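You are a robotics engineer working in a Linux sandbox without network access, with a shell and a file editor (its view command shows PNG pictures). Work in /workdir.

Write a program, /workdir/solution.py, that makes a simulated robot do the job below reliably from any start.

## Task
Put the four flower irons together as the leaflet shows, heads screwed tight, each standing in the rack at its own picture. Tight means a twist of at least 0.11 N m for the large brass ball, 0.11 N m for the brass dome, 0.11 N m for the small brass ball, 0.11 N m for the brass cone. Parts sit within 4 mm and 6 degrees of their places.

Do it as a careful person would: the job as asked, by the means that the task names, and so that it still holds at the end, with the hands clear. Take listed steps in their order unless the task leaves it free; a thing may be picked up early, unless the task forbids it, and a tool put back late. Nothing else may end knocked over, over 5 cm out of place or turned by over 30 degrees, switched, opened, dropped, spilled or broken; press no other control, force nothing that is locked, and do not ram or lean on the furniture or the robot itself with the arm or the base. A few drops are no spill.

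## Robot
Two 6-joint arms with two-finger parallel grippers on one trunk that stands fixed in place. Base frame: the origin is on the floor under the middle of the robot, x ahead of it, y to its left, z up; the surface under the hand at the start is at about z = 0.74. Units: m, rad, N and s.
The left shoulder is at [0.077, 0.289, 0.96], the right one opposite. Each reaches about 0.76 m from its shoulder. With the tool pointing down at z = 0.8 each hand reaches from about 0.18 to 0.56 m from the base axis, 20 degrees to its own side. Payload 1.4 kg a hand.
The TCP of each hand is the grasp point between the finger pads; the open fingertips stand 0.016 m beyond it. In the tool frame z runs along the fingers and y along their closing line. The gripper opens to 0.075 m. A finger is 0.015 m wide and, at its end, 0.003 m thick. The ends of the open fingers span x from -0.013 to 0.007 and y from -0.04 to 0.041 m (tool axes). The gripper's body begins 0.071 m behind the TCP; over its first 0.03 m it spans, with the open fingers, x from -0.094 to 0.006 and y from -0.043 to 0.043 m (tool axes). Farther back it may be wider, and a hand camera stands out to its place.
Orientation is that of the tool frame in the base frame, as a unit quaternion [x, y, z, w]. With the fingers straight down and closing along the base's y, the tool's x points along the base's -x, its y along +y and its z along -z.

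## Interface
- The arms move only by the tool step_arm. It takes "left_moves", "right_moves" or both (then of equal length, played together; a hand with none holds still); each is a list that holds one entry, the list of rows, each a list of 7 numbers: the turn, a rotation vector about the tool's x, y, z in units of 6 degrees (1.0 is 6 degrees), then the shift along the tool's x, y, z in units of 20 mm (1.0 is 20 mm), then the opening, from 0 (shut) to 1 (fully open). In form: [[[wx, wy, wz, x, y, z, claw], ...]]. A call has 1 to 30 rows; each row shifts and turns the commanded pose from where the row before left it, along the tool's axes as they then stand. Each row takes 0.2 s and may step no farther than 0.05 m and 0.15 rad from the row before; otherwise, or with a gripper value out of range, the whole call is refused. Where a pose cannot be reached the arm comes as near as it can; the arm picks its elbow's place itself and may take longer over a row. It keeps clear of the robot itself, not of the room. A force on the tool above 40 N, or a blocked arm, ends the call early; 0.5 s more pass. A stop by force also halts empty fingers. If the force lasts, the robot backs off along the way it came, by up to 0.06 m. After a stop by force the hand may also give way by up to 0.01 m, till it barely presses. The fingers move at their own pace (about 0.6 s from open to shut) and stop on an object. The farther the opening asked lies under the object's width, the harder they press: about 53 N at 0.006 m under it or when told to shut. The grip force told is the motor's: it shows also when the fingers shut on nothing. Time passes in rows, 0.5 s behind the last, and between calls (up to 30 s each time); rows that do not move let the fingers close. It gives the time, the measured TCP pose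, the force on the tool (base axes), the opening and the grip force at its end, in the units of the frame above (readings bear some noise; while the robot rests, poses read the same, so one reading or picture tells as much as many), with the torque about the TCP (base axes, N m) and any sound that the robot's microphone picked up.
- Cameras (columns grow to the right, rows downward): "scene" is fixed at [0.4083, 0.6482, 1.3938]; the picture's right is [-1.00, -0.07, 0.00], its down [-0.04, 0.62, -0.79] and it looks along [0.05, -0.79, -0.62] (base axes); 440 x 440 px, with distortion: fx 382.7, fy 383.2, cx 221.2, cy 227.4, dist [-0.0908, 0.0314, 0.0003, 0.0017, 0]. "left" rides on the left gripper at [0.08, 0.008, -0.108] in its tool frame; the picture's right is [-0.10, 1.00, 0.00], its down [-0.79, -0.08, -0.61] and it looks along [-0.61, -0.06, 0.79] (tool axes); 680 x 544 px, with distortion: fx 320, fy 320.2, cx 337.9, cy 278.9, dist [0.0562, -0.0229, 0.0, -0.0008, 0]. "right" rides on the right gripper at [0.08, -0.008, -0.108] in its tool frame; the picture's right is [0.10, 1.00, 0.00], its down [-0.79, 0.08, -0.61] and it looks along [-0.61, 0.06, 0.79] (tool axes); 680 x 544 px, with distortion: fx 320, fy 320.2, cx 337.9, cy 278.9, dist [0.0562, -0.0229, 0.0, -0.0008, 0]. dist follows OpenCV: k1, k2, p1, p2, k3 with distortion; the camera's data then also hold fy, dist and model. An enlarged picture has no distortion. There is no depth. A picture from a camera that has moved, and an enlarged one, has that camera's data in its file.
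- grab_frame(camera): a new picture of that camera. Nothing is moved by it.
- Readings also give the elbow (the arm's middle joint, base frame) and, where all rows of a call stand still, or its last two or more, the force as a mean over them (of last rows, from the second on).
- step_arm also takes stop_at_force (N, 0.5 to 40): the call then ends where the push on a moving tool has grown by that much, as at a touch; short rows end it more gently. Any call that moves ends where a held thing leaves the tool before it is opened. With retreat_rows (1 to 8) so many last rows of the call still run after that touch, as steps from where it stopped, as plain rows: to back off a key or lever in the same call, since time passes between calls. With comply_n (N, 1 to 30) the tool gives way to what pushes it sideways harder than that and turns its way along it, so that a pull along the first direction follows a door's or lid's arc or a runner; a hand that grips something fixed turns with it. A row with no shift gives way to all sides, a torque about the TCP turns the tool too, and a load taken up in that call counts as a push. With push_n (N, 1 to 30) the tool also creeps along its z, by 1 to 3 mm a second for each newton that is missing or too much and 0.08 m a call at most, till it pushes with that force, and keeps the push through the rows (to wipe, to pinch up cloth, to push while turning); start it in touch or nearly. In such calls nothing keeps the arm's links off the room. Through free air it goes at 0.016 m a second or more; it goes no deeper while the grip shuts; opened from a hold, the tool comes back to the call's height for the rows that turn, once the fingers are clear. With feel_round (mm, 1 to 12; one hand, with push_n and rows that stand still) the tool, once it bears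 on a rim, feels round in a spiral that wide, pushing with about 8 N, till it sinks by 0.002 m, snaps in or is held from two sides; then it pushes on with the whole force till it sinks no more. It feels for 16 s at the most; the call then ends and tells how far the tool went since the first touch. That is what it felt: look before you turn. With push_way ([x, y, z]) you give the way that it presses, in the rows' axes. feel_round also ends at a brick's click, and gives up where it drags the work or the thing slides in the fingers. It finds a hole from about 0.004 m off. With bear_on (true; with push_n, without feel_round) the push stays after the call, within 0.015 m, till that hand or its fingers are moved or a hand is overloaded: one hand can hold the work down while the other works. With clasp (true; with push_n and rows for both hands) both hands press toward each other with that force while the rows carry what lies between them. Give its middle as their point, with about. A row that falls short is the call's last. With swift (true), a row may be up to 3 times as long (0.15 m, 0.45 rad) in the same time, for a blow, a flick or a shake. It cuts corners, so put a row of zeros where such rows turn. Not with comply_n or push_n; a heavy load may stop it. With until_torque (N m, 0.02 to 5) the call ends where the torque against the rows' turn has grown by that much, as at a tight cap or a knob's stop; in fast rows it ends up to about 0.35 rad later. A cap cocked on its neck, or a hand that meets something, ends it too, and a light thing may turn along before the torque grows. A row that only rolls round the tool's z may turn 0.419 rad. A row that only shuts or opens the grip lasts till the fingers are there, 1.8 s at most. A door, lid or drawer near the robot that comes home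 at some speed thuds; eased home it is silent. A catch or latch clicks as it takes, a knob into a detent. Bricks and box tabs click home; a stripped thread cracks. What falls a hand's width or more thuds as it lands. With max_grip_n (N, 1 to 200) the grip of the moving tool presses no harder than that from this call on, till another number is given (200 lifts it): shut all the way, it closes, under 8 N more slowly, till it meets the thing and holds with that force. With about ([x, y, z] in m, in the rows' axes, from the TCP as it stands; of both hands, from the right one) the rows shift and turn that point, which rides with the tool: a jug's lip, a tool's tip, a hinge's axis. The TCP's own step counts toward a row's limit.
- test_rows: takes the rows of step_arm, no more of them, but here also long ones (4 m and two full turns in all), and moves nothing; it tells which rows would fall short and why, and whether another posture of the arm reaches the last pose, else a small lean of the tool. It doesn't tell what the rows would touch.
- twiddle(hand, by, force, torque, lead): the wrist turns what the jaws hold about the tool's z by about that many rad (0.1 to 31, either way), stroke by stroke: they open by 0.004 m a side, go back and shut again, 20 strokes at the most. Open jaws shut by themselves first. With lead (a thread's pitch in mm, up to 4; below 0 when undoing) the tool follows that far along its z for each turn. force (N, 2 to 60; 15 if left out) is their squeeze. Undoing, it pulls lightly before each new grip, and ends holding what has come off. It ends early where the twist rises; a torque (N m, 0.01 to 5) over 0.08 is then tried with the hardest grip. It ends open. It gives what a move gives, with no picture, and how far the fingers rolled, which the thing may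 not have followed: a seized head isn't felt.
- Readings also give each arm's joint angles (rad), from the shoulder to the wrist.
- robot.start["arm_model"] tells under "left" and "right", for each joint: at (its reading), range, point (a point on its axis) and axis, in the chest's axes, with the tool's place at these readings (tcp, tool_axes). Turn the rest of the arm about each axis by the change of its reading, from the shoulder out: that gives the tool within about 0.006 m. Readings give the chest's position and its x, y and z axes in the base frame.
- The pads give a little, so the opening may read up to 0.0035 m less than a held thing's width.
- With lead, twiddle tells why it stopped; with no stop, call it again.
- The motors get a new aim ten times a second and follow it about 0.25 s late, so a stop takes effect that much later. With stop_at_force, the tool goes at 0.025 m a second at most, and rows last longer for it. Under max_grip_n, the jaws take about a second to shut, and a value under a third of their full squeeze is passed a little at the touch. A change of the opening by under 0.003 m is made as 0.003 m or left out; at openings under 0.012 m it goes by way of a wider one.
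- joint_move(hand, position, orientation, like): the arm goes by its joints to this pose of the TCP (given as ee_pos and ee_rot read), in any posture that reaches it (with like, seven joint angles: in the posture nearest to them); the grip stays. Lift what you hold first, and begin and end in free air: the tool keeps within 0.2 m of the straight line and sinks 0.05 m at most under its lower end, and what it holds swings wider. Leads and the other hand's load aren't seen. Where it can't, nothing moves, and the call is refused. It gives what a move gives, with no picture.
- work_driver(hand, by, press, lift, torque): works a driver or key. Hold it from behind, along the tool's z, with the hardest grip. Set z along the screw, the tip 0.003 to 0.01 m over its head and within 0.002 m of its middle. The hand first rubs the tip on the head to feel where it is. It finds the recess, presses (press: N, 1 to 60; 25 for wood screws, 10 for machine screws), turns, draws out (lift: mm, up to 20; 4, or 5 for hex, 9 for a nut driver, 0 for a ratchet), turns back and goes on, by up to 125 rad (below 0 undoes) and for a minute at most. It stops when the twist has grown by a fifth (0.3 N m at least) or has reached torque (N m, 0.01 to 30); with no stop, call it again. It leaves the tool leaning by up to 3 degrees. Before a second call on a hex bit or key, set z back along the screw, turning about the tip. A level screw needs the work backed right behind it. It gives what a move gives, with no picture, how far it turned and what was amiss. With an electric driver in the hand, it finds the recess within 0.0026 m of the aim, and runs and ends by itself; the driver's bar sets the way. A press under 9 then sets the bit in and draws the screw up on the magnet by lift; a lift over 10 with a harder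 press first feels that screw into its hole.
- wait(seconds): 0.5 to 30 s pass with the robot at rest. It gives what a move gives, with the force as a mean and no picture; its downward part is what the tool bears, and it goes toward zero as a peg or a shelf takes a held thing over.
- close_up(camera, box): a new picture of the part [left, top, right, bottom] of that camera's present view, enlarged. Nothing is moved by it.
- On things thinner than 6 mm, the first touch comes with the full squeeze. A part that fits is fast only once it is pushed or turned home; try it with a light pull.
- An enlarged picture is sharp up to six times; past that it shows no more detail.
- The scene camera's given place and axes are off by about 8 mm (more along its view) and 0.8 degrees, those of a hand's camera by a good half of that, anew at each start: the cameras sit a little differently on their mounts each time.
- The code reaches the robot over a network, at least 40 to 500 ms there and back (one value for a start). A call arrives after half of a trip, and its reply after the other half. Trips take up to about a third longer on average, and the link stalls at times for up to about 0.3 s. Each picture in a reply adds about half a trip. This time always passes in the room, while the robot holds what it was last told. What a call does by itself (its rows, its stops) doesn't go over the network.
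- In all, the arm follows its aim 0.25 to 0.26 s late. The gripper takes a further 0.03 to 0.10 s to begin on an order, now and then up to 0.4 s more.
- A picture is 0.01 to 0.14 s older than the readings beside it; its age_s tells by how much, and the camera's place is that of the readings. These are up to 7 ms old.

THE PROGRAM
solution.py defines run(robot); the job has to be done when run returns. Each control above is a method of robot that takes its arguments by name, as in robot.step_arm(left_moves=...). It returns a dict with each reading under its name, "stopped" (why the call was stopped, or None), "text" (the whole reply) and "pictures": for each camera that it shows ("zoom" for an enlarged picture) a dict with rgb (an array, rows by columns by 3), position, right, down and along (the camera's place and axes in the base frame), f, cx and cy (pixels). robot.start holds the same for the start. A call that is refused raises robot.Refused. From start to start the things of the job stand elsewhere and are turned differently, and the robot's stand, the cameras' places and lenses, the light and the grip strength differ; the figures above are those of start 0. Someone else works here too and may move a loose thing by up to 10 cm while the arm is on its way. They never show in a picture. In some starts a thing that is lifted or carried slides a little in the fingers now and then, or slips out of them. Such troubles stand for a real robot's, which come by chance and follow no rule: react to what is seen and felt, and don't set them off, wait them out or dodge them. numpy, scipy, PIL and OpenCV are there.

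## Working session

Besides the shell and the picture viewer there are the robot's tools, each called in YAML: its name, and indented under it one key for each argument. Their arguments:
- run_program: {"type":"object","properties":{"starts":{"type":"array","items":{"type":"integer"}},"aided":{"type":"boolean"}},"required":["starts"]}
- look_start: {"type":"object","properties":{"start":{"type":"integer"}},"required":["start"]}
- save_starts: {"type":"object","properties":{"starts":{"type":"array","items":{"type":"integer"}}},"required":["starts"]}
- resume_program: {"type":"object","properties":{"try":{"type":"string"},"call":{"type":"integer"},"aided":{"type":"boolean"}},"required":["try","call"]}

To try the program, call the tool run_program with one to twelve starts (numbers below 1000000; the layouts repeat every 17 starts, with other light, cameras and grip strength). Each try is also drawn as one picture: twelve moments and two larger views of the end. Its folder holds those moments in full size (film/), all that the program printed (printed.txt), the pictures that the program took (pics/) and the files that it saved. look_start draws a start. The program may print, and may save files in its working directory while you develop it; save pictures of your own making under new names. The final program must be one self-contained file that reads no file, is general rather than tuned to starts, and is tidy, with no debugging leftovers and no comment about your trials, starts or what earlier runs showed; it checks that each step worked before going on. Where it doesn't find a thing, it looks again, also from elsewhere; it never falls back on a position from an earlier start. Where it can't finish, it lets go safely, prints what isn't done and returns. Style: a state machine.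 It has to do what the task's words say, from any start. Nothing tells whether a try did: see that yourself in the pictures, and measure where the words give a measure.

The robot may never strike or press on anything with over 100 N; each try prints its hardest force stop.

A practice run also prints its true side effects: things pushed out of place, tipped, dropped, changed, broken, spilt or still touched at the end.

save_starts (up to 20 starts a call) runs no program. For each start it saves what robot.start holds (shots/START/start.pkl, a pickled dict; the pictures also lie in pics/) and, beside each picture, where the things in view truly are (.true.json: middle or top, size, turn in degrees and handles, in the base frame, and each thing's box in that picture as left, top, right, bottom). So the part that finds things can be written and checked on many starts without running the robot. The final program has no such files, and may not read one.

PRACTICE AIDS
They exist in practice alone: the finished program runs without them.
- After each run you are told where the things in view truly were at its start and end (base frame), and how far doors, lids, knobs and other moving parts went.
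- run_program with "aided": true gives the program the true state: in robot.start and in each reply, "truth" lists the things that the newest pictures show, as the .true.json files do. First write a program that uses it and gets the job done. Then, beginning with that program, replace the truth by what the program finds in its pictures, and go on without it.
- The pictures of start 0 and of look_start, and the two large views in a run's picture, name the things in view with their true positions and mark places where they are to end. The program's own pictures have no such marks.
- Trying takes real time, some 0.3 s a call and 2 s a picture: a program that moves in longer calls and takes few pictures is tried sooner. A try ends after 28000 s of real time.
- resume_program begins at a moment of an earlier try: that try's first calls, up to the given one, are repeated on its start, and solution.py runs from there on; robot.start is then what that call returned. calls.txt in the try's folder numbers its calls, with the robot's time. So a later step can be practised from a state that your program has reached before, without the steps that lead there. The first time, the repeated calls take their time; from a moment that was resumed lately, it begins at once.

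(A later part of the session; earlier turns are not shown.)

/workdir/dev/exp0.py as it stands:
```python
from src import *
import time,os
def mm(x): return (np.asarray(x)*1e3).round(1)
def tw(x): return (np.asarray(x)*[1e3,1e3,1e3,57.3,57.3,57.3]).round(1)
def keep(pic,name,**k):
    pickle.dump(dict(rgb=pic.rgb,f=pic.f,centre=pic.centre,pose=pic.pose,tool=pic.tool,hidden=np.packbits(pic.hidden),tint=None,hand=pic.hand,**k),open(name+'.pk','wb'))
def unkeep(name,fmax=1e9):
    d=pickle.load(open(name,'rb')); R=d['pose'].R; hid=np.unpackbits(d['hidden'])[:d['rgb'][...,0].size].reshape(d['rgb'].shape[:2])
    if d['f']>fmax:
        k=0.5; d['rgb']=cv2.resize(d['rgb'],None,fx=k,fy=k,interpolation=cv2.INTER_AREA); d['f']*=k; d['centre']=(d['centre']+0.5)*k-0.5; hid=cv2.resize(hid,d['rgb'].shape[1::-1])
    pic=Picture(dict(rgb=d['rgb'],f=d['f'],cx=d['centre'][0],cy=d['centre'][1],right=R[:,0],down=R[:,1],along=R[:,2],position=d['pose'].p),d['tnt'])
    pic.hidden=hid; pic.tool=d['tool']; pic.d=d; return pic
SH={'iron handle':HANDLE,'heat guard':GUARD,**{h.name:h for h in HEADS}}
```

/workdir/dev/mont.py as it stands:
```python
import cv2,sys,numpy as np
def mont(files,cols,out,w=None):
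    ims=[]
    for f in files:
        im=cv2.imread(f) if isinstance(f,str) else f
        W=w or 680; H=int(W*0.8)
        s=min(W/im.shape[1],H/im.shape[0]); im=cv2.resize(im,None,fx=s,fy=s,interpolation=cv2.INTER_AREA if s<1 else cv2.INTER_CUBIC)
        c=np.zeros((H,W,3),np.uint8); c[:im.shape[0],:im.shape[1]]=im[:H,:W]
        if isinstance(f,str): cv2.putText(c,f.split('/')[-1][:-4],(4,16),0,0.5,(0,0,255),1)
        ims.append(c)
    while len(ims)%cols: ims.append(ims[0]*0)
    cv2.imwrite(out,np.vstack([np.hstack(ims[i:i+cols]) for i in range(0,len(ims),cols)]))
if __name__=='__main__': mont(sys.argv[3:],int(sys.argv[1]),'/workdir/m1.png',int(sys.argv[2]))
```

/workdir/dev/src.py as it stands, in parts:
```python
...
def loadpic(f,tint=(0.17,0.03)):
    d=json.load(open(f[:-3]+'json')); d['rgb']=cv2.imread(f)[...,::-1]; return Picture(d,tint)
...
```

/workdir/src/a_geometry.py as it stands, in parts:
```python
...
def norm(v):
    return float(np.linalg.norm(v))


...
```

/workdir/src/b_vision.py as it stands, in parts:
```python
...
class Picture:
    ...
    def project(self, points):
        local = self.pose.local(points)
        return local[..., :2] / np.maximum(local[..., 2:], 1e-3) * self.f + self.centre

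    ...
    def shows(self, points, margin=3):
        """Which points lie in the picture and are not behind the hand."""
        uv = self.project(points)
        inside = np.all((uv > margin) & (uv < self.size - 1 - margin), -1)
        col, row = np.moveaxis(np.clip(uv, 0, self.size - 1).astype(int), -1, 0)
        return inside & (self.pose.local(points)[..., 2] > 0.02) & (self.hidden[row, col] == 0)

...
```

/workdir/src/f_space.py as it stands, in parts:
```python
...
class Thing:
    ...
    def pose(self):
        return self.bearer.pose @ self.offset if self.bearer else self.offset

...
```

run_program:
  starts: [23,18,24,25,26,27,28,31]
  aided: true

```text
start 23: the program ran to its end; ended at 2362 s after 1198 calls; force stops 0; side effects: none; picture: runs/036_start23/film.png
truly, at the start (base frame, m): iron rack middle [0.502, 0.065, 0.764], turned 91.0 degrees; iron handle middle [0.293, 0.278, 0.757], turned -77.0 degrees; heat guard middle [0.4, -0.016, 0.757], turned -3.0 degrees; iron handle middle [0.305, 0.224, 0.757], turned -78.0 degrees; heat guard middle [0.288, -0.274, 0.757], turned 84.0 degrees; iron handle middle [0.316, 0.173, 0.757], turned -78.0 degrees; heat guard middle [0.257, -0.153, 0.757], turned 107.0 degrees; iron handle middle [0.328, 0.12, 0.757], turned -78.0 degrees; heat guard middle [0.279, -0.076, 0.757], turned -115.0 degrees; large brass ball middle [0.488, -0.129, 0.754], turned -23.0 degrees; brass dome middle [0.288, -0.372, 0.755], turned 67.0 degrees; small brass ball middle [0.229, -0.087, 0.749], turned -160.0 degrees; brass cone middle [0.307, -0.074, 0.749], turned 140.0 degrees; handle rest middle [0.29, 0.194, 0.745], turned -78.0 degrees; peg board middle [0.374, -0.21, 0.748], turned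 -83.0 degrees; stem sleeve middle [0.264, 0.4, 0.759], turned -90.0 degrees
truly, at the end (base frame, m): iron rack middle [0.502, 0.065, 0.764], turned 91.0 degrees; iron handle middle [0.503, 0.031, 0.822], turned -119.0 degrees; heat guard middle [0.5, 0.17, 0.869], turned 5.0 degrees; iron handle middle [0.505, -0.04, 0.822], turned -103.0 degrees; heat guard middle [0.503, 0.031, 0.869], turned 93.0 degrees; iron handle middle [0.502, 0.101, 0.822], turned -135.0 degrees; heat guard middle [0.502, 0.101, 0.869], turned 170.0 degrees; iron handle middle [0.5, 0.171, 0.822], turned -118.0 degrees; heat guard middle [0.506, -0.04, 0.869], turned -2.0 degrees; large brass ball middle [0.505, -0.04, 0.907], turned 124.0 degrees; brass dome middle [0.503, 0.031, 0.901], turned 132.0 degrees; small brass ball middle [0.502, 0.101, 0.901], turned 165.0 degrees; brass cone middle [0.5, 0.171, 0.907], turned -74.0 degrees; stem sleeve middle [0.264, 0.4, 0.759], turned -90.0 degrees; flower heart middle [0.264, 0.45, 0.756], turned -90.0 degrees; leaf sprig middle [0.343, 0.455, 0.746], turned -90.0 degrees
All four irons stand in the rack.

start 18: the program ran to its end; ended at 2284 s after 1191 calls; force stops 0; side effects: none; picture: runs/036_start18/film.png
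truly, at the start (base frame, m): iron rack middle [0.507, 0.149, 0.764], turned -48.0 degrees; iron handle middle [0.231, 0.224, 0.757], turned -53.0 degrees; heat guard middle [0.607, -0.074, 0.757], turned 16.0 degrees; iron handle middle [0.264, 0.18, 0.757], turned -53.0 degrees; heat guard middle [0.423, 0.083, 0.757], turned -153.0 degrees; iron handle middle [0.295, 0.139, 0.757], turned -53.0 degrees; heat guard middle [0.459, 0.023, 0.757], turned -116.0 degrees; iron handle middle [0.329, 0.095, 0.757], turned -53.0 degrees; heat guard middle [0.705, -0.127, 0.757], turned 109.0 degrees; large brass ball middle [0.558, -0.229, 0.754], turned 51.0 degrees; brass dome middle [0.471, -0.131, 0.755], turned -108.0 degrees; small brass ball middle [0.601, -0.323, 0.749], turned -92.0 degrees; brass cone middle [0.375, 0.012, 0.749], turned 8.0 degrees; handle rest middle [0.263, 0.147, 0.745], turned -53.0 degrees; leaf sprig middle [0.144, 0.363, 0.746], turned -45.0 degrees; leaf sprig middle [0.191, 0.41, 0.746], turned -45.0 degrees
truly, at the end (base frame, m): iron rack middle [0.507, 0.149, 0.764], turned -48.0 degrees; iron handle middle [0.578, 0.071, 0.822], turned -98.0 degrees; heat guard middle [0.531, 0.124, 0.869], turned -5.0 degrees; iron handle middle [0.484, 0.175, 0.822], turned -91.0 degrees; heat guard middle [0.484, 0.176, 0.869], turned -110.0 degrees; iron handle middle [0.531, 0.124, 0.822], turned -106.0 degrees; heat guard middle [0.437, 0.227, 0.869], turned -66.0 degrees; iron handle middle [0.437, 0.227, 0.822], turned -132.0 degrees; heat guard middle [0.578, 0.072, 0.869], turned 115.0 degrees; large brass ball middle [0.437, 0.227, 0.907], turned 177.0 degrees; brass dome middle [0.484, 0.175, 0.901], turned -113.0 degrees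; small brass ball middle [0.531, 0.124, 0.901], turned 143.0 degrees; brass cone middle [0.578, 0.071, 0.907], turned -168.0 degrees; leaf sprig middle [0.191, 0.41, 0.746], turned -45.0 degrees; leaf sprig middle [0.144, 0.363, 0.746], turned -45.0 degrees; petal round middle [0.105, 0.557, 0.753], turned 55.0 degrees
All four irons stand in the rack.

start 24: the program ran to its end; ended at 2223 s after 1243 calls; force stops 0; side effects: none; picture: runs/036_start24/film.png
truly, at the start (base frame, m): iron rack middle [0.496, 0.168, 0.764], turned 75.0 degrees; iron handle middle [0.317, 0.32, 0.757], turned -86.0 degrees; heat guard middle [0.55, -0.313, 0.757], turned -10.0 degrees; iron handle middle [0.321, 0.265, 0.757], turned -86.0 degrees; heat guard middle [0.25, -0.168, 0.757], turned 40.0 degrees; iron handle middle [0.324, 0.213, 0.757], turned -86.0 degrees; heat guard middle [0.48, -0.037, 0.757], turned -17.0 degrees; iron handle middle [0.328, 0.158, 0.757], turned -86.0 degrees; heat guard middle [0.442, -0.182, 0.757], turned 84.0 degrees; large brass ball middle [0.557, -0.063, 0.754], turned -173.0 degrees; brass dome middle [0.393, -0.346, 0.755], turned 83.0 degrees; small brass ball middle [0.286, -0.091, 0.749], turned 97.0 degrees; brass cone middle [0.49, -0.121, 0.749], turned -106.0 degrees; handle rest middle [0.301, 0.238, 0.745], turned -86.0 degrees; stem sleeve middle [0.264, 0.4, 0.759], turned -90.0 degrees; flower heart middle [0.264, 0.45, 0.756], turned -90.0 degrees
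truly, at the end (base frame, m): iron rack middle [0.496, 0.168, 0.764], turned 75.0 degrees; iron handle middle [0.505, 0.203, 0.822], turned -78.0 degrees; heat guard middle [0.469, 0.067, 0.869], turned 25.0 degrees; iron handle middle [0.469, 0.066, 0.822], turned -97.0 degrees; heat guard middle [0.505, 0.202, 0.869], turned 124.0 degrees; iron handle middle [0.522, 0.27, 0.822], turned -91.0 degrees; heat guard middle [0.522, 0.269, 0.869], turned 21.0 degrees; iron handle middle [0.487, 0.135, 0.822], turned -107.0 degrees; heat guard middle [0.488, 0.135, 0.869], turned 83.0 degrees; large brass ball middle [0.469, 0.066, 0.907], turned -165.0 degrees; brass dome middle [0.487, 0.135, 0.901], turned 160.0 degrees; small brass ball middle [0.505, 0.203, 0.901], turned 162.0 degrees; brass cone middle [0.522, 0.27, 0.907], turned -131.0 degrees; stem sleeve middle [0.264, 0.4, 0.759], turned -90.0 degrees; flower heart middle [0.264, 0.45, 0.756], turned -90.0 degrees; leaf sprig middle [0.343, 0.455, 0.746], turned -90.0 degrees
All four irons stand in the rack.

start 25: the program ran to its end; ended at 2184 s after 1228 calls; force stops 0; side effects: none; picture: runs/036_start25/film.png
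truly, at the start (base frame, m): iron rack middle [0.611, -0.019, 0.764], turned -87.0 degrees; iron handle middle [0.461, 0.261, 0.757], turned -95.0 degrees; heat guard middle [0.459, -0.007, 0.757], turned 133.0 degrees; iron handle middle [0.456, 0.206, 0.757], turned -95.0 degrees; heat guard middle [0.515, -0.038, 0.757], turned 21.0 degrees; iron handle middle [0.451, 0.154, 0.757], turned -95.0 degrees; heat guard middle [0.41, -0.387, 0.757], turned -4.0 degrees; iron handle middle [0.446, 0.1, 0.757], turned -95.0 degrees; heat guard middle [0.382, 0.036, 0.757], turned -134.0 degrees; large brass ball middle [0.559, -0.233, 0.754], turned 66.0 degrees; brass dome middle [0.362, -0.155, 0.755], turned -145.0 degrees; small brass ball middle [0.312, -0.09, 0.749], turned -129.0 degrees; brass cone middle [0.377, -0.265, 0.749], turned 121.0 degrees; flower heart middle [0.364, 0.4, 0.756], turned -90.0 degrees; calyx middle [0.364, 0.45, 0.754], turned -90.0 degrees; stem sleeve middle [0.364, 0.35, 0.759], turned -90.0 degrees
truly, at the end (base frame, m): iron rack middle [0.611, -0.019, 0.764], turned -87.0 degrees; iron handle middle [0.617, -0.123, 0.822], turned -144.0 degrees; heat guard middle [0.604, 0.087, 0.869], turned 135.0 degrees; iron handle middle [0.613, -0.053, 0.822], turned -134.0 degrees; heat guard middle [0.609, 0.017, 0.869], turned -22.0 degrees; iron handle middle [0.609, 0.016, 0.822], turned -124.0 degrees; heat guard middle [0.618, -0.124, 0.869], turned 38.0 degrees; iron handle middle [0.604, 0.087, 0.822], turned -80.0 degrees; heat guard middle [0.613, -0.054, 0.869], turned 162.0 degrees; large brass ball middle [0.604, 0.087, 0.907], turned -139.0 degrees; brass dome middle [0.609, 0.016, 0.901], turned -84.0 degrees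; small brass ball middle [0.613, -0.053, 0.901], turned -146.0 degrees; brass cone middle [0.617, -0.123, 0.907], turned 178.0 degrees; stem sleeve middle [0.364, 0.35, 0.759], turned -90.0 degrees; flower heart middle [0.364, 0.4, 0.756], turned -90.0 degrees; calyx middle [0.364, 0.45, 0.754], turned -90.0 degrees
All four irons stand in the rack.

start 26: the program ran to its end; ended at 2333 s after 1242 calls; force stops 0; side effects: none; picture: runs/036_start26/film.png
truly, at the start (base frame, m): iron rack middle [0.54, -0.058, 0.764], turned -83.0 degrees; iron handle middle [0.424, 0.179, 0.757], turned -121.0 degrees; heat guard middle [0.341, -0.343, 0.757], turned -139.0 degrees; iron handle middle [0.395, 0.132, 0.757], turned -121.0 degrees; heat guard middle [0.421, -0.063, 0.757], turned 87.0 degrees; iron handle middle [0.369, 0.087, 0.757], turned -121.0 degrees; heat guard middle [0.355, -0.044, 0.757], turned -84.0 degrees; iron handle middle [0.34, 0.04, 0.757], turned -121.0 degrees; heat guard middle [0.476, -0.434, 0.757], turned 118.0 degrees; large brass ball middle [0.346, -0.102, 0.754], turned 156.0 degrees; brass dome middle [0.484, -0.353, 0.755], turned -16.0 degrees; small brass ball middle [0.252, -0.21, 0.748], turned 93.0 degrees; brass cone middle [0.339, -0.178, 0.749], turned -85.0 degrees; handle rest middle [0.364, 0.12, 0.745], turned -121.0 degrees; peg board middle [0.418, -0.26, 0.748], turned -90.0 degrees; stem sleeve middle [0.314, 0.3, 0.759], turned -90.0 degrees
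truly, at the end (base frame, m): iron rack middle [0.54, -0.058, 0.764], turned -83.0 degrees; iron handle middle [0.526, 0.046, 0.822], turned 173.0 degrees; heat guard middle [0.554, -0.162, 0.869], turned -62.0 degrees; iron handle middle [0.536, -0.023, 0.822], turned 162.0 degrees; heat guard middle [0.527, 0.046, 0.869], turned 73.0 degrees; iron handle middle [0.545, -0.092, 0.822], turned -132.0 degrees; heat guard middle [0.545, -0.093, 0.869], turned -98.0 degrees; iron handle middle [0.554, -0.162, 0.822], turned -74.0 degrees; heat guard middle [0.537, -0.022, 0.869], turned 146.0 degrees; large brass ball middle [0.526, 0.046, 0.907], turned 148.0 degrees; brass dome middle [0.536, -0.023, 0.901], turned 1.0 degrees; small brass ball middle [0.545, -0.092, 0.901], turned -157.0 degrees; brass cone middle [0.554, -0.162, 0.907], turned 171.0 degrees; flower heart middle [0.314, 0.35, 0.756], turned -90.0 degrees; stem sleeve middle [0.314, 0.3, 0.759], turned -90.0 degrees; small parts board middle [0.314, 0.425, 0.747], turned -90.0 degrees
All four irons stand in the rack.

start 27: the program ran to its end; ended at 2023 s after 1206 calls; force stops 0; side effects: none; picture: runs/036_start27/film.png
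truly, at the start (base frame, m): iron rack middle [0.55, -0.058, 0.764], turned -96.0 degrees; iron handle middle [0.376, 0.209, 0.757], turned -97.0 degrees; heat guard middle [0.418, -0.433, 0.757], turned -117.0 degrees; iron handle middle [0.369, 0.154, 0.757], turned -97.0 degrees; heat guard middle [0.411, -0.096, 0.757], turned 143.0 degrees; iron handle middle [0.362, 0.103, 0.757], turned -97.0 degrees; heat guard middle [0.284, -0.105, 0.757], turned -171.0 degrees; iron handle middle [0.355, 0.048, 0.757], turned -97.0 degrees; heat guard middle [0.315, -0.41, 0.757], turned 114.0 degrees; large brass ball middle [0.591, -0.327, 0.754], turned 5.0 degrees; brass dome middle [0.544, -0.431, 0.755], turned -133.0 degrees; small brass ball middle [0.329, -0.357, 0.749], turned -111.0 degrees; brass cone middle [0.339, -0.112, 0.749], turned 112.0 degrees; peg board middle [0.418, -0.26, 0.748], turned -90.0 degrees; handle rest middle [0.345, 0.131, 0.745], turned -97.0 degrees; stem sleeve middle [0.314, 0.3, 0.759], turned -90.0 degrees
truly, at the end (base frame, m): iron rack middle [0.55, -0.058, 0.764], turned -96.0 degrees; iron handle middle [0.539, -0.162, 0.822], turned -132.0 degrees; heat guard middle [0.555, -0.022, 0.869], turned -72.0 degrees; iron handle middle [0.547, -0.093, 0.822], turned -119.0 degrees; heat guard middle [0.561, 0.046, 0.869], turned 126.0 degrees; iron handle middle [0.555, -0.023, 0.822], turned -151.0 degrees; heat guard middle [0.547, -0.093, 0.869], turned 147.0 degrees; iron handle middle [0.561, 0.046, 0.822], turned -134.0 degrees; heat guard middle [0.539, -0.162, 0.869], turned 171.0 degrees; large brass ball middle [0.561, 0.046, 0.907], turned -168.0 degrees; brass dome middle [0.555, -0.023, 0.901], turned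 -115.0 degrees; small brass ball middle [0.547, -0.093, 0.901], turned -135.0 degrees; brass cone middle [0.539, -0.162, 0.907], turned 171.0 degrees; flower heart middle [0.314, 0.35, 0.756], turned -90.0 degrees; calyx middle [0.314, 0.4, 0.754], turned -90.0 degrees; stem sleeve middle [0.314, 0.3, 0.759], turned -90.0 degrees
guard for the brass dome: the guard is no longer where it lay
All four irons stand in the rack.

start 28: the program ran to its end; ended at 2215 s after 1296 calls; force stops 0; side effects: none; picture: runs/036_start28/film.png
truly, at the start (base frame, m): iron rack middle [0.564, 0.031, 0.764], turned -88.0 degrees; iron handle middle [0.374, 0.336, 0.757], turned -90.0 degrees; heat guard middle [0.462, 0.071, 0.757], turned -179.0 degrees; iron handle middle [0.374, 0.281, 0.757], turned -90.0 degrees; heat guard middle [0.488, -0.162, 0.757], turned -28.0 degrees; iron handle middle [0.374, 0.229, 0.757], turned -90.0 degrees; heat guard middle [0.251, -0.014, 0.757], turned -73.0 degrees; iron handle middle [0.373, 0.174, 0.757], turned -90.0 degrees; heat guard middle [0.298, 0.091, 0.757], turned 116.0 degrees; large brass ball middle [0.516, -0.352, 0.754], turned -4.0 degrees; brass dome middle [0.588, -0.299, 0.755], turned 108.0 degrees; small brass ball middle [0.453, 0.119, 0.749], turned -99.0 degrees; brass cone middle [0.508, -0.234, 0.749], turned -147.0 degrees; peg board middle [0.418, -0.11, 0.748], turned -90.0 degrees; handle rest middle [0.353, 0.255, 0.745], turned -90.0 degrees
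truly, at the end (base frame, m): iron rack middle [0.564, 0.031, 0.764], turned -88.0 degrees; iron handle middle [0.565, -0.004, 0.822], turned -89.0 degrees; heat guard middle [0.561, 0.136, 0.869], turned -177.0 degrees; iron handle middle [0.563, 0.065, 0.822], turned -81.0 degrees; heat guard middle [0.563, 0.065, 0.869], turned -24.0 degrees; iron handle middle [0.568, -0.074, 0.822], turned -158.0 degrees; heat guard middle [0.565, -0.004, 0.869], turned -123.0 degrees; iron handle middle [0.561, 0.136, 0.822], turned -75.0 degrees; heat guard middle [0.568, -0.073, 0.869], turned 55.0 degrees; large brass ball middle [0.561, 0.136, 0.907], turned -165.0 degrees; brass dome middle [0.563, 0.065, 0.901], turned 147.0 degrees; small brass ball middle [0.565, -0.004, 0.901], turned -155.0 degrees; brass cone middle [0.568, -0.074, 0.907], turned 78.0 degrees; stem sleeve middle [0.314, 0.45, 0.759], turned -90.0 degrees; flower heart middle [0.314, 0.5, 0.756], turned -90.0 degrees; handle rest middle [0.352, 0.254, 0.745], turned -90.0 degrees
guard for the small brass ball: the guard does not come over its seat
setting the brass cone on: stopped in row 11 (right hand): the held thing left the tool; the commanded pose is now the measured one
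All four irons stand in the rack.

start 31: the program ran to its end; ended at 1296 s after 693 calls; force stops 0; side effects: none; picture: runs/036_start31/film.png
truly, at the start (base frame, m): iron rack middle [0.552, -0.066, 0.764], turned 92.0 degrees; iron handle middle [0.389, 0.225, 0.757], turned -94.0 degrees; heat guard middle [0.44, -0.076, 0.757], turned -144.0 degrees; iron handle middle [0.385, 0.171, 0.757], turned -94.0 degrees; heat guard middle [0.365, -0.439, 0.757], turned -91.0 degrees; iron handle middle [0.381, 0.119, 0.757], turned -94.0 degrees; heat guard middle [0.317, -0.173, 0.757], turned 113.0 degrees; iron handle middle [0.377, 0.064, 0.757], turned -94.0 degrees; heat guard middle [0.599, -0.362, 0.757], turned -71.0 degrees; large brass ball middle [0.473, -0.422, 0.754], turned 90.0 degrees; brass dome middle [0.278, -0.266, 0.755], turned 69.0 degrees; small brass ball middle [0.283, -0.034, 0.749], turned -57.0 degrees; brass cone middle [0.611, -0.303, 0.749], turned -75.0 degrees; handle rest middle [0.362, 0.146, 0.745], turned -94.0 degrees; stem sleeve middle [0.314, 0.3, 0.759], turned -90.0 degrees; flower heart middle [0.314, 0.35, 0.756], turned -90.0 degrees
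truly, at the end (base frame, m): iron rack middle [0.552, -0.066, 0.764], turned 92.0 degrees; iron handle middle [0.555, -0.171, 0.822], turned -141.0 degrees; heat guard middle [0.547, 0.039, 0.869], turned -144.0 degrees; iron handle middle [0.553, -0.1, 0.822], turned -119.0 degrees; heat guard middle [0.553, -0.1, 0.869], turned -36.0 degrees; iron handle middle [0.55, -0.031, 0.822], turned -121.0 degrees; heat guard middle [0.555, -0.171, 0.869], turned 73.0 degrees; iron handle middle [0.548, 0.04, 0.822], turned -163.0 degrees; heat guard middle [0.55, -0.031, 0.869], turned -45.0 degrees; large brass ball middle [0.473, -0.422, 0.754], turned 90.0 degrees; brass dome middle [0.278, -0.266, 0.755], turned 69.0 degrees; small brass ball middle [0.283, -0.034, 0.749], turned -57.0 degrees; brass cone middle [0.611, -0.303, 0.749], turned -75.0 degrees; flower heart middle [0.314, 0.35, 0.756], turned -90.0 degrees; calyx middle [0.314, 0.4, 0.754], turned -90.0 degrees; stem sleeve middle [0.314, 0.3, 0.759], turned -90.0 degrees
setting the large brass ball on: the part is not to be found
setting the large brass ball on: the large brass ball is no longer where it lay
setting the large brass ball on: the part is not to be found
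setting the large brass ball on: the part is not to be found
setting the large brass ball on: the part is not to be found
```

```bash
cd /workdir && sed -n '3p;10p;20p' /tmp/mon.txt; for s in 23 18 24 25 26 27 28 31; do echo == $s $(tail -1 runs/036_start$s/log.txt); grep TROUBLE runs/036_start$s/log.txt | cut -c1-150; done; grep -n "large brass ball\|STATE survey" runs/036_start31/log.txt | grep -v "plan\|STATE [pc]" | head -40 | cut -c1-140
```

```text
== 23 1198 2362.3 END real 2526
== 18 1191 2284.2 END real 2418
== 24 1243 2222.6 END real 2363
== 25 1228 2183.6 END real 2258
== 26 1242 2333.0 END real 2298
== 27 1206 2022.9 END real 2148
 262  416.4 TROUBLE the guard is no longer where it lay [('pick', 131)]
== 28 1296 2215.4 END real 2335
 384  587.4 TROUBLE the guard does not come over its seat [('place', 157), ('mount', 125), ('lead_in', 89), ('line_up', 83)]
1037 1782.8 TROUBLE stopped in row 11 (right hand): the held thing left the tool; the commanded pose is now the measured one [('place', 157), ('mount'
== 31 693 1295.8 END real 987
 414  742.8 TROUBLE the part is not to be found [('choose', 113)]
 465  840.3 TROUBLE the large brass ball is no longer where it lay [('pick', 131)]
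 540  993.5 TROUBLE the part is not to be found [('choose', 113)]
 616 1139.0 TROUBLE the part is not to be found [('choose', 113)]
 693 1295.8 TROUBLE the part is not to be found [('choose', 113)]
41:  40   78.2 STATE survey | set up | real 56
54:  49   82.4     fit#30 r large brass ball sup 0.91 seen 0.68 [ 1.3 -1.7 -2.5  0.9  1.3  4.5]
739: 414  742.8 STATE recover | setting the large brass ball on | real 630
742: 416  745.2 STATE inspect | setting the large brass ball on | real 631
753: 423  756.7     fit#296 r large brass ball sup 0.00 seen 0.00 [0. 0. 0. 0. 0. 0.]
755: 425  762.6     fit#297 r large brass ball sup 0.00 seen 0.00 [0. 0. 0. 0. 0. 0.]
757: 427  765.7     fit#298 r large brass ball sup 0.00 seen 0.00 [0. 0. 0. 0. 0. 0.]
775: 435  775.3 STATE survey | setting the large brass ball on | real 653
777: 438  781.3     fit#305 r large brass ball sup 0.66 seen 0.85 [ 4.7 -3.7 -3.7 -2.   6.8 -7.7]
808: 462  835.8 CHECK large brass ball mid [ 457.6 -432.6  754.8] tilt 80 head 28 err [-8.1 -8.   0.7] true tilt 73 yaw 90.0
815: 465  840.3 TROUBLE the large brass ball is no longer where it lay [('pick', 131)]
816: 465  840.3 STATE recover | setting the large brass ball on | real 691
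819: 467  843.3 STATE inspect | setting the large brass ball on | real 692
829: 473  851.5     fit#314 r large brass ball sup 0.00 seen 0.00 [0. 0. 0. 0. 0. 0.]
831: 475  854.4     fit#315 r large brass ball sup 0.00 seen 0.00 [0. 0. 0. 0. 0. 0.]
833: 477  857.7     fit#316 r large brass ball sup 0.00 seen 0.00 [0. 0. 0. 0. 0. 0.]
851: 485  866.6 STATE survey | setting the large brass ball on | real 712
895: 540  993.5 STATE recover | setting the large brass ball on | real 793
898: 542  995.9 STATE inspect | setting the large brass ball on | real 794
908: 548 1003.9     fit#326 r large brass ball sup 0.00 seen 0.00 [0. 0. 0. 0. 0. 0.]
910: 550 1006.6     fit#327 r large brass ball sup 0.00 seen 0.00 [0. 0. 0. 0. 0. 0.]
912: 552 1010.7     fit#328 r large brass ball sup 0.00 seen 0.00 [0. 0. 0. 0. 0. 0.]
929: 559 1016.4 STATE survey | setting the large brass ball on | real 812
979: 616 1139.0 STATE recover | setting the large brass ball on | real 886
982: 618 1141.5 STATE inspect | setting the large brass ball on | real 887
993: 625 1152.4     fit#344 r large brass ball sup 0.00 seen 0.00 [0. 0. 0. 0. 0. 0.]
995: 627 1155.5     fit#345 r large brass ball sup 0.00 seen 0.00 [0. 0. 0. 0. 0. 0.]
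997: 629 1158.6     fit#346 r large brass ball sup 0.00 seen 0.00 [0. 0. 0. 0. 0. 0.]
1014: 636 1164.2 STATE survey | setting the large brass ball on | real 907
1062: 693 1295.8 STATE recover | setting the large brass ball on | real 987sed: can't read /tmp/mon.txt: No such file or directory
```

```bash
cd /workdir && R=runs/036_start31; sed -n '41,62p;775,815p' $R/log.txt | cut -c1-120 | grep -v CHECK | head -60; ls $R/pics | head -3; ls $R/pics/*.png | wc -l; python3 - <<'EOF'
import sys; sys.path.insert(0,'/workdir/dev')
from harness import *
R='/workdir/runs/036_start31/pics/'
P=np.array([0.473,-0.422,0.754]); out=[]
for f in sorted(glob.glob(R+'*right.png')):
    p=loadpic(f); uv=p.project(P[None])[0]
    if p.shows(P[None])[0] and norm(P-p.pose.p)<0.5 and uv[1]<330: out.append((os.path.basename(f),uv.astype(int).tolist(),round(norm(P-p.pose.p),2)))
print(out)
EOF
```

```text
  40   78.2 STATE survey | set up | real 56
  41   82.4    sweep r 1 to [ 420.4 -298.5  947.8] miss [-2.2 -2.2  2.4 -0.3 -0.1 -0.6]
  43   82.4     fit#19 r handle sup 0.00 seen 0.00 [0. 0. 0. 0. 0. 0.]
  43   82.4     fit#20 r handle sup 0.00 seen 0.00 [0. 0. 0. 0. 0. 0.]
  44   82.4     fit#21 r handle sup 0.48 seen 0.78 [-1.9  1.2  1.7  1.8  0.1  0.5]
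  44   82.4     fit#22 r handle sup 0.00 seen 0.00 [0. 0. 0. 0. 0. 0.]
  45   82.4     fit#23 r handle sup 0.00 seen 0.00 [0. 0. 0. 0. 0. 0.]
  45   82.4     fit#24 r handle sup 0.00 seen 0.00 [0. 0. 0. 0. 0. 0.]
  46   82.4     fit#25 r handle sup 0.00 seen 0.00 [0. 0. 0. 0. 0. 0.]
  46   82.4     fit#26 r handle sup 0.00 seen 0.00 [0. 0. 0. 0. 0. 0.]
  47   82.4     fit#27 r handle sup 0.00 seen 0.00 [0. 0. 0. 0. 0. 0.]
  47   82.4     fit#28 r handle sup 0.40 seen 1.00 [-3.8  4.3  3.4  1.8  0.1  1. ]
  49   82.4     fit#29 r small brass ball sup 0.52 seen 0.83 [ -0.9  -0.4   1.4 -14.2  -2.4  -7.8]
  49   82.4     fit#30 r large brass ball sup 0.91 seen 0.68 [ 1.3 -1.7 -2.5  0.9  1.3  4.5]
  49   82.4     fit#31 r brass cone sup 0.52 seen 0.72 [ 0.1 -2.7 -2.3 -6.2 -1.7 -8.7]
  49   82.4     fit#32 r brass dome sup 0.48 seen 0.78 [-0.3  0.3 -1.4  5.4 -0.3 -0.7]
  49   82.4     fit#33 r brass dome sup 0.63 seen 0.52 [-7.1  8.5 17.2 -5.3  0.2  0. ]
  50   82.4     fit#34 r small brass ball sup 0.56 seen 1.00 [ 20.5   5.6 -16.2   0.9  -0.1   2.5]
  50   82.4     fit#35 r brass cone sup 0.00 seen 0.00 [0. 0. 0. 0. 0. 0.]
  51   82.4     fit#36 r brass cone sup 0.00 seen 0.00 [0. 0. 0. 0. 0. 0.]
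  51   82.4     fit#37 r small brass ball sup 0.41 seen 1.00 [-0.6 -0.7  2.9  4.  14.5  5.3]
  51   82.4     fit#38 r brass dome sup 0.00 seen 0.00 [0. 0. 0. 0. 0. 0.]
 435  775.3 STATE survey | setting the large brass ball on | real 653
 436  781.3    sweep r 1 to [ 351.4 -215.6  959.7] miss [ 2.4  0.   0.9  0.2 -0.7 -0.1]
 438  781.3     fit#305 r large brass ball sup 0.66 seen 0.85 [ 4.7 -3.7 -3.7 -2.   6.8 -7.7]
 438  781.3     fit#306 r brass cone sup 0.00 seen 0.00 [0. 0. 0. 0. 0. 0.]
 438  781.3     fit#307 r brass dome sup 0.43 seen 1.00 [-4.2 10.7 16.1  1.8 14.1 -4.1]
 438  781.3     fit#308 r brass dome sup 0.00 seen 0.00 [0. 0. 0. 0. 0. 0.]
 438  781.3     fit#309 r small brass ball sup 0.00 seen 0.00 [0. 0. 0. 0. 0. 0.]
 438  781.3     fit#310 r brass cone sup 0.40 seen 0.77 [ 1.  -2.9  1.7  8.5  9.1  5.6]
 439  785.2    sweep r 1 to [ 476.7 -302.8  949.3] miss [ 0.3 -1.1 -1.3 -0.3  0.   0.2]
 441  790.5    sweep r 1 to [383.1 117.3 914.1] miss [ 0.1  2.8 -2.1 -0.3 -0.4  0.7]
 443  797.1    sweep r 1 to [ 432.5 -122.9  945.9] miss [ 1.7 -2.5  1.7  0.1 -0.3 -0.3]
 445  800.9    sweep r 2 to [ 573.9 -234.6  888. ] miss [ 0.7 -2.7  0.2 -0.4  0.1 -0.1]
 447  806.1    sweep r 2 to [239.   78.2 964. ] miss [-1.2  1.2 -0.6  0.1 -0.5  0.1]
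 449  809.9    sweep r 1 to [ 297.9 -234.2  920.5] miss [ 0.2 -1.1 -1.7  0.3 -0.5 -0.1]
 451  813.8    sweep r 1 to [ 552.1 -365.8  944.7] miss [ 2.7 -2.5 -1.7 -0.2 -0.2 -0.4]
 453  817.1    sweep r 1 to [ 290.5 -358.5  991.3] miss [-0.5 -1.5 -1.3 -0.  -0.1  0.2]
 454  820.6    sweep l 1 to [459.7 326.3 961.5] miss [ 2.4 -2.  -1.5 -0.1 -0.4 -0.5]
 456  825.1    sweep l 1 to [522.9 245.  926.3] miss [ 1.9 -1.  -1.  -0.2 -0.3 -0. ]
 458  828.0    sweep l 1 to [396.5 242.5 901.1] miss [ 0.8 -0.9  0.7 -0.1 -0.1 -0. ]
 460  831.8    sweep l 1 to [512.9  94.6 951.2] miss [-0.1 -2.2 -2.   0.5 -0.1 -0.4]
 462  835.8    sweep l 1 to [290.8 358.7 990.4] miss [-0.8  1.3 -0.4 -0.5 -0.   0.3]
 462  835.8 gauge [-4.5  0.6  0.   0.   0.  -0.4]
 462  835.8 STATE choose | setting the large brass ball on | real 689
 462  835.8   plan setting the large brass ball on right cost 3.9 large brass ball mid [ 457.6 -432.6  754.8] tilt 80 he
 462  835.8 STATE pick | setting the large brass ball on | real 689
 462  835.8  > approach
 464  840.3    sweep r 1 to [ 460.  -427.7  796.3] miss [ 2.1 -2.5 -2.6 -0.2 -0.2 -0. ]
 464  840.3  > find_again
 465  840.3 TROUBLE the large brass ball is no longer where it lay [('pick', 131)]
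000_left.json
000_left.png
000_right.json
342
[('053_right.png', [266, 251], 0.37), ('092_right.png', [200, 113], 0.27), ('112_right.png', [314, 309], 0.43), ('117_right.png', [243, 265], 0.41), ('140_right.png', [332, 110], 0.28), ('142_right.png', [310, 305], 0.35), ('151_right.png', [175, 247], 0.27), ('487_right.png', [174, 274], 0.43), ('490_right.png', [186, 120], 0.33), ('500_right.png', [134, 320], 0.41), ('502_right.png', [120, 57], 0.3), ('539_right.png', [384, 108], 0.33), ('541_right.png', [297, 176], 0.3), ('545_right.png', [318, 207], 0.34), ('547_right.png', [234, 309], 0.33), ('553_right.png', [275, 108], 0.31), ('555_right.png', [320, 275], 0.39), ('564_right.png', [163, 217], 0.35), ('578_right.png', [239, 41], 0.29), ('616_right.png', [253, 129], 0.33), ('618_right.png', [355, 152], 0.24), ('620_right.png', [436, 203], 0.34), ('622_right.png', [323, 117], 0.29), ('626_right.png', [284, 188], 0.29), ('628_right.png', [243, 283], 0.3), ('630_right.png', [234, 85], 0.28), ('653_right.png', [331, 229], 0.33), ('656_right.png', [285, 304], 0.37), ('662_right.png', [362, 155], 0.31), ('695_right.png', [374, 185], 0.32), ('697_right.png', [291, 24], 0.32), ('700_right.png', [376, 123], 0.33), ('702_right.png', [355, 143], 0.3), ('704_right.png', [305, 268], 0.32), ('707_right.png', [418, 77], 0.28), ('712_right.png', [310, 328], 0.33), ('720_right.png', [144, 54], 0.28), ('726_right.png', [280, 231], 0.37), ('732_right.png', [256, 287], 0.38)]
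```

```bash
cd /workdir && R=runs/036_start31; python3 dev/mont.py 3 520 $R/f0030.jpg $R/f0305.jpg $R/pics/092_right.png $R/pics/140_right.png $R/pics/502_right.png $R/pics/622_right.png; sed -n '/^class Picture/,/^class Turned/p' src/b_vision.py | head -120; sed -n '/^class Silhouettes/,$p' src/b_vision.py
```

```text
class Picture:
    """An undistorted picture with its camera, colours taken against the table's tint."""

    def __init__(self, data, tint):
        rgb = np.ascontiguousarray(data["rgb"])
        self.f, self.centre = float(data["f"]), np.array([data["cx"], data["cy"]], float)
        self.hidden = np.zeros(rgb.shape[:2], np.uint8)
        if "dist" in data:
            lens = np.array([[self.f, 0, data["cx"]], [0, data["fy"], data["cy"]], [0, 0, 1]])
            ideal = np.array([[self.f, 0, data["cx"]], [0, self.f, data["cy"]], [0, 0, 1]])
            maps = cv2.initUndistortRectifyMap(lens, np.array(data["dist"], float), None, ideal,
                                               rgb.shape[1::-1], cv2.CV_32FC1)
            rgb = cv2.remap(rgb, *maps, cv2.INTER_LINEAR, borderMode=cv2.BORDER_REPLICATE)
            self.hidden = cv2.dilate(cv2.remap(self.hidden, *maps, cv2.INTER_NEAREST, borderValue=1), np.ones((5, 5)))
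        axes = np.array([data["right"], data["down"], data["along"]], float).T
        self.told = Pose(Rotation.from_matrix(axes).as_matrix(), data["position"])
        self.pose = self.told
        self.rgb = rgb
        self.size = np.array(rgb.shape[1::-1])
        self.colours = log_colours(rgb, 0.9) - np.float32([0, *tint])
        balance = np.exp([-tint[0] / 2, -tint[1], tint[0] / 2])[:, None]
        mix = np.float32(balance * [[1, 1, -0.5], [1, 0, 1], [1, -1, -0.5]])
        signal = cv2.GaussianBlur(rgb.astype(np.float32), (0, 0), 0.9) @ mix
        grain = 2.1 * np.percentile(np.abs(signal[::3, 2::3] - signal[::3, :-2:3]) / 2, 35, axis=(0, 1))
        self.signal = signal / np.maximum(grain, [0.5, 0.2, 0.15]).astype(np.float32)
        self._stuff, self._fields, self._edges = {}, {}, None

    def project(self, points):
        local = self.pose.local(points)
        return local[..., :2] / np.maximum(local[..., 2:], 1e-3) * self.f + self.centre

    def rays(self, uv):
        xy = (np.asarray(uv, float) - self.centre) / self.f
        return unit(np.concatenate([xy, np.ones_like(xy[..., :1])], -1) @ self.pose.R.T)

    def on_level(self, uv, z):
        ray = self.rays(uv)
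        return self.pose.p + ray * (z - self.pose.p[2]) / np.minimum(ray[..., 2:], -1e-3)

    def shows(self, points, margin=3):
        """Which points lie in the picture and are not behind the hand."""
        uv = self.project(points)
        inside = np.all((uv > margin) & (uv < self.size - 1 - margin), -1)
        col, row = np.moveaxis(np.clip(uv, 0, self.size - 1).astype(int), -1, 0)
        return inside & (self.pose.local(points)[..., 2] > 0.02) & (self.hidden[row, col] == 0)

    def stuff(self, name):
        """How well each pixel's colour fits a material, from 0 to 1."""
        if name not in self._stuff:
            _, warm, green = cv2.split(cv2.GaussianBlur(self.colours, (0, 0), 1.2))
            yellow = green - 0.05 * warm

            def above(value, low, high):
                return np.clip((value - low) / (high - low), 0, 1)

            not_leaf = above(-green + 0.3 * warm, -0.12, -0.04)
            self._stuff[name] = {
                "wood": lambda: above(warm, 0.15, 0.32) * above(-yellow, -0.10, -0.06) * above(yellow, -0.12, -0.06),
                "brass": lambda: above(warm, 0.25, 0.45) * above(yellow, 0.04, 0.075) * not_leaf,
                "warm": lambda: above(warm, 0.15, 0.32) * above(yellow, -0.12, -0.06) * not_leaf,
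                "grey": lambda: above(-warm, -0.40, -0.22),
                "any": lambda: np.ones_like(warm),
            }[name]().astype(np.float32)
        return self._stuff[name]

    def bare(self):
        """Which pixels show bare table: wide, smooth patches of its colour."""
        _, warm, green = cv2.split(cv2.GaussianBlur(self.colours, (0, 0), 1.5))
        smooth = ((np.abs(warm) < 0.2) & (np.abs(green) < 0.07) & (self.hidden == 0)).astype(np.uint8)
        col, row = self.edges()[0].T
        marks = np.zeros_like(smooth)
        marks[row, col] = 1
        smooth[cv2.dilate(marks, np.ones((5, 5))) > 0] = 0
        _, labels = cv2.connectedComponents(cv2.morphologyEx(smooth, cv2.MORPH_OPEN, disc(7)), connectivity=4)
        area = np.bincount(labels.ravel()) + 1
        tone, light = (np.bincount(labels.ravel(), part.ravel()) / area for part in (warm, self.colours[..., 0]))
        plain = (area > 1500) & (np.abs(tone) < 0.1) & (light > np.median(self.colours[self.hidden == 0, 0]) - 0.5)
        return (plain[labels] & (labels > 0)).astype(np.float32)

    def bounds(self, material, uv, normal):
        """Which of these edge points could bound the material, their normals pointing out of it."""
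        stuff = self.stuff(material)
        if material != "brass":
            return sample(stuff, uv - 3 * normal) > 0.35
        inner = [sample(stuff, uv - depth * normal) for depth in (3, max(4, 0.006 * self.f), max(5, 0.012 * self.f))]
        return np.max(inner, 0) - sample(stuff, uv + 3 * normal) > 0.35

    def edges(self):
        """Edge pixels and their normals."""
        if self._edges is None:
            gx, gy = (cv2.Sobel(self.signal, -1, *order, scale=0.125) for order in ((1, 0), (0, 1)))
            xx, yy, xy = ((a * b) @ np.ones(3, np.float32) for a, b in ((gx, gx), (gy, gy), (gx, gy)))
            strength = np.sqrt((xx + yy + np.hypot(xx - yy, 2 * xy)) / 2)
            rows, cols = np.nonzero((strength > EDGE) & (self.hidden == 0))
            turn = np.arctan2(2 * xy[rows, cols], (xx - yy)[rows, cols]) / 2
            uv, normal = np.c_[cols, rows], np.c_[np.cos(turn), np.sin(turn)]
            here = strength[rows, cols]
            ridge = (here >= sample(strength, uv + normal)) & (here >= sample(strength, uv - normal))
            self._edges = uv[ridge], normal[ridge]
        return self._edges

    def field(self, material):
        """For each direction of the outward normal, the distance to a material's nearest edge."""
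        if material not in self._fields:
            uv, normal = self.edges()
            uv, normal = np.r_[uv, uv], np.r_[normal, -normal]
            keep = self.bounds(material, uv, normal)
            uv, turn = uv[keep], np.arctan2(normal[keep, 1], normal[keep, 0])
            layers = []
            for k in range(BINS):
                free = np.ones(self.hidden.shape, np.uint8)
                col, row = uv[np.abs(wrap(turn - 2 * np.pi * k / BINS)) < 20 * DEG].T
                free[row, col] = 0
                layers.append(np.minimum(cv2.distanceTransform(free, cv2.DIST_L2, 3), 250).astype(np.uint8))
            self._fields[material] = np.array(layers)
        return self._fields[material]


# ---------------------------------------------------------------- shapes

class Silhouettes:
    """A round part's outlines from all sides, for trying many poses at once."""

    STEP, POINTS = 6 * DEG, 56

    def __init__(self, shape):
        self.shape, points, normals, own = shape, [], [], []
        for angle in np.arange(0.01, np.pi + self.STEP, self.STEP):
            edge = shape.outline(shape.middle + 0.3 * spin(1, min(angle, np.pi - 0.01)) @ UP, 1 * MM)
            run = np.cumsum(edge.weight)
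            edge = edge[np.searchsorted(run, np.linspace(0, 0.999 * run[-1], self.POINTS))]
            points.append(edge.points - shape.middle)
            normals.append(edge.normals)
            own.append(edge.material == shape.material)
        self.points, self.normals, self.own = np.float32(points), np.float32(normals), np.array(own)

    def score(self, picture, middles, axes, blur):
        """The share of the outline that meets edges, with the part's middle and axis placed so."""
        middles, axes = picture.pose.local(middles), axes @ picture.pose.R
        cosine = -(unit(middles) * axes).sum(-1)
        side = np.rint(np.arccos(np.clip(cosine, -1, 1)) / self.STEP).astype(int)
        toward = unit(-unit(middles) - cosine[:, None] * axes + 1e-9)
        frame = np.float32(np.stack([toward, np.cross(axes, toward), axes], 1))
        local, normal = self.points[side] @ frame + np.float32(middles[:, None]), self.normals[side] @ frame
        uv = local[..., :2] / local[..., 2:] * picture.f + picture.centre
        col, row = np.moveaxis(np.clip(uv + 0.5, 0, picture.size - 1).astype(int), -1, 0)
        layer = np.rint(np.arctan2(normal[..., 1], normal[..., 0]) * BINS / 2 / np.pi).astype(int) % BINS
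        gaps = np.where(self.own[side], picture.field(self.shape.material)[layer, row, col],
                        picture.field("any")[layer, row, col])
        return np.exp(-0.5 * (np.arange(256) / blur) ** 2)[gaps].mean(1)

    def scan(self, picture, tilt, allowed, count):
        """The likeliest poses of the part at rest with its middle on allowed pixels, as (score, pose)."""
        shape, found = self.shape, []
        places = picture.on_level(np.argwhere(allowed)[:, ::-1], TABLE_Z)
        scale = picture.f / np.median(np.linalg.norm(places - picture.pose.p, axis=1))
        stride = max(2, round(scale * (0.02 * shape.length + 0.8 * MM)))
        rise = 4 * MM + shape.middle[2] * np.cos(tilt) - shape.lowest(tilt)
        middles = picture.on_level(np.argwhere(allowed[::stride, ::stride])[:, ::-1] * stride, TABLE_Z + rise)
        bearings = np.linspace(0, 2 * np.pi, 1 + int(np.sin(tilt) * (14 + 400 * shape.length)), endpoint=False)
        axes = spin(2, bearings) @ spin(1, tilt) @ UP
        scores = np.array([np.concatenate([self.score(picture, part, axis + 0 * part, 0.8 + 0.5 * stride)
                                           for part in np.array_split(middles, 1 + len(middles) // 4000)])
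                           for axis in axes])
        for _ in range(count if len(middles) else 0):
            turn, spot = np.unravel_index(scores.argmax(), scores.shape)
            found.append((scores[turn, spot], along(middles[spot] - axes[turn] * shape.middle[2], axes[turn])))
            scores[np.ix_(axes @ axes[turn] > 0.7, np.linalg.norm(middles - middles[spot], axis=1) < 0.015)] = 0
        return found
```

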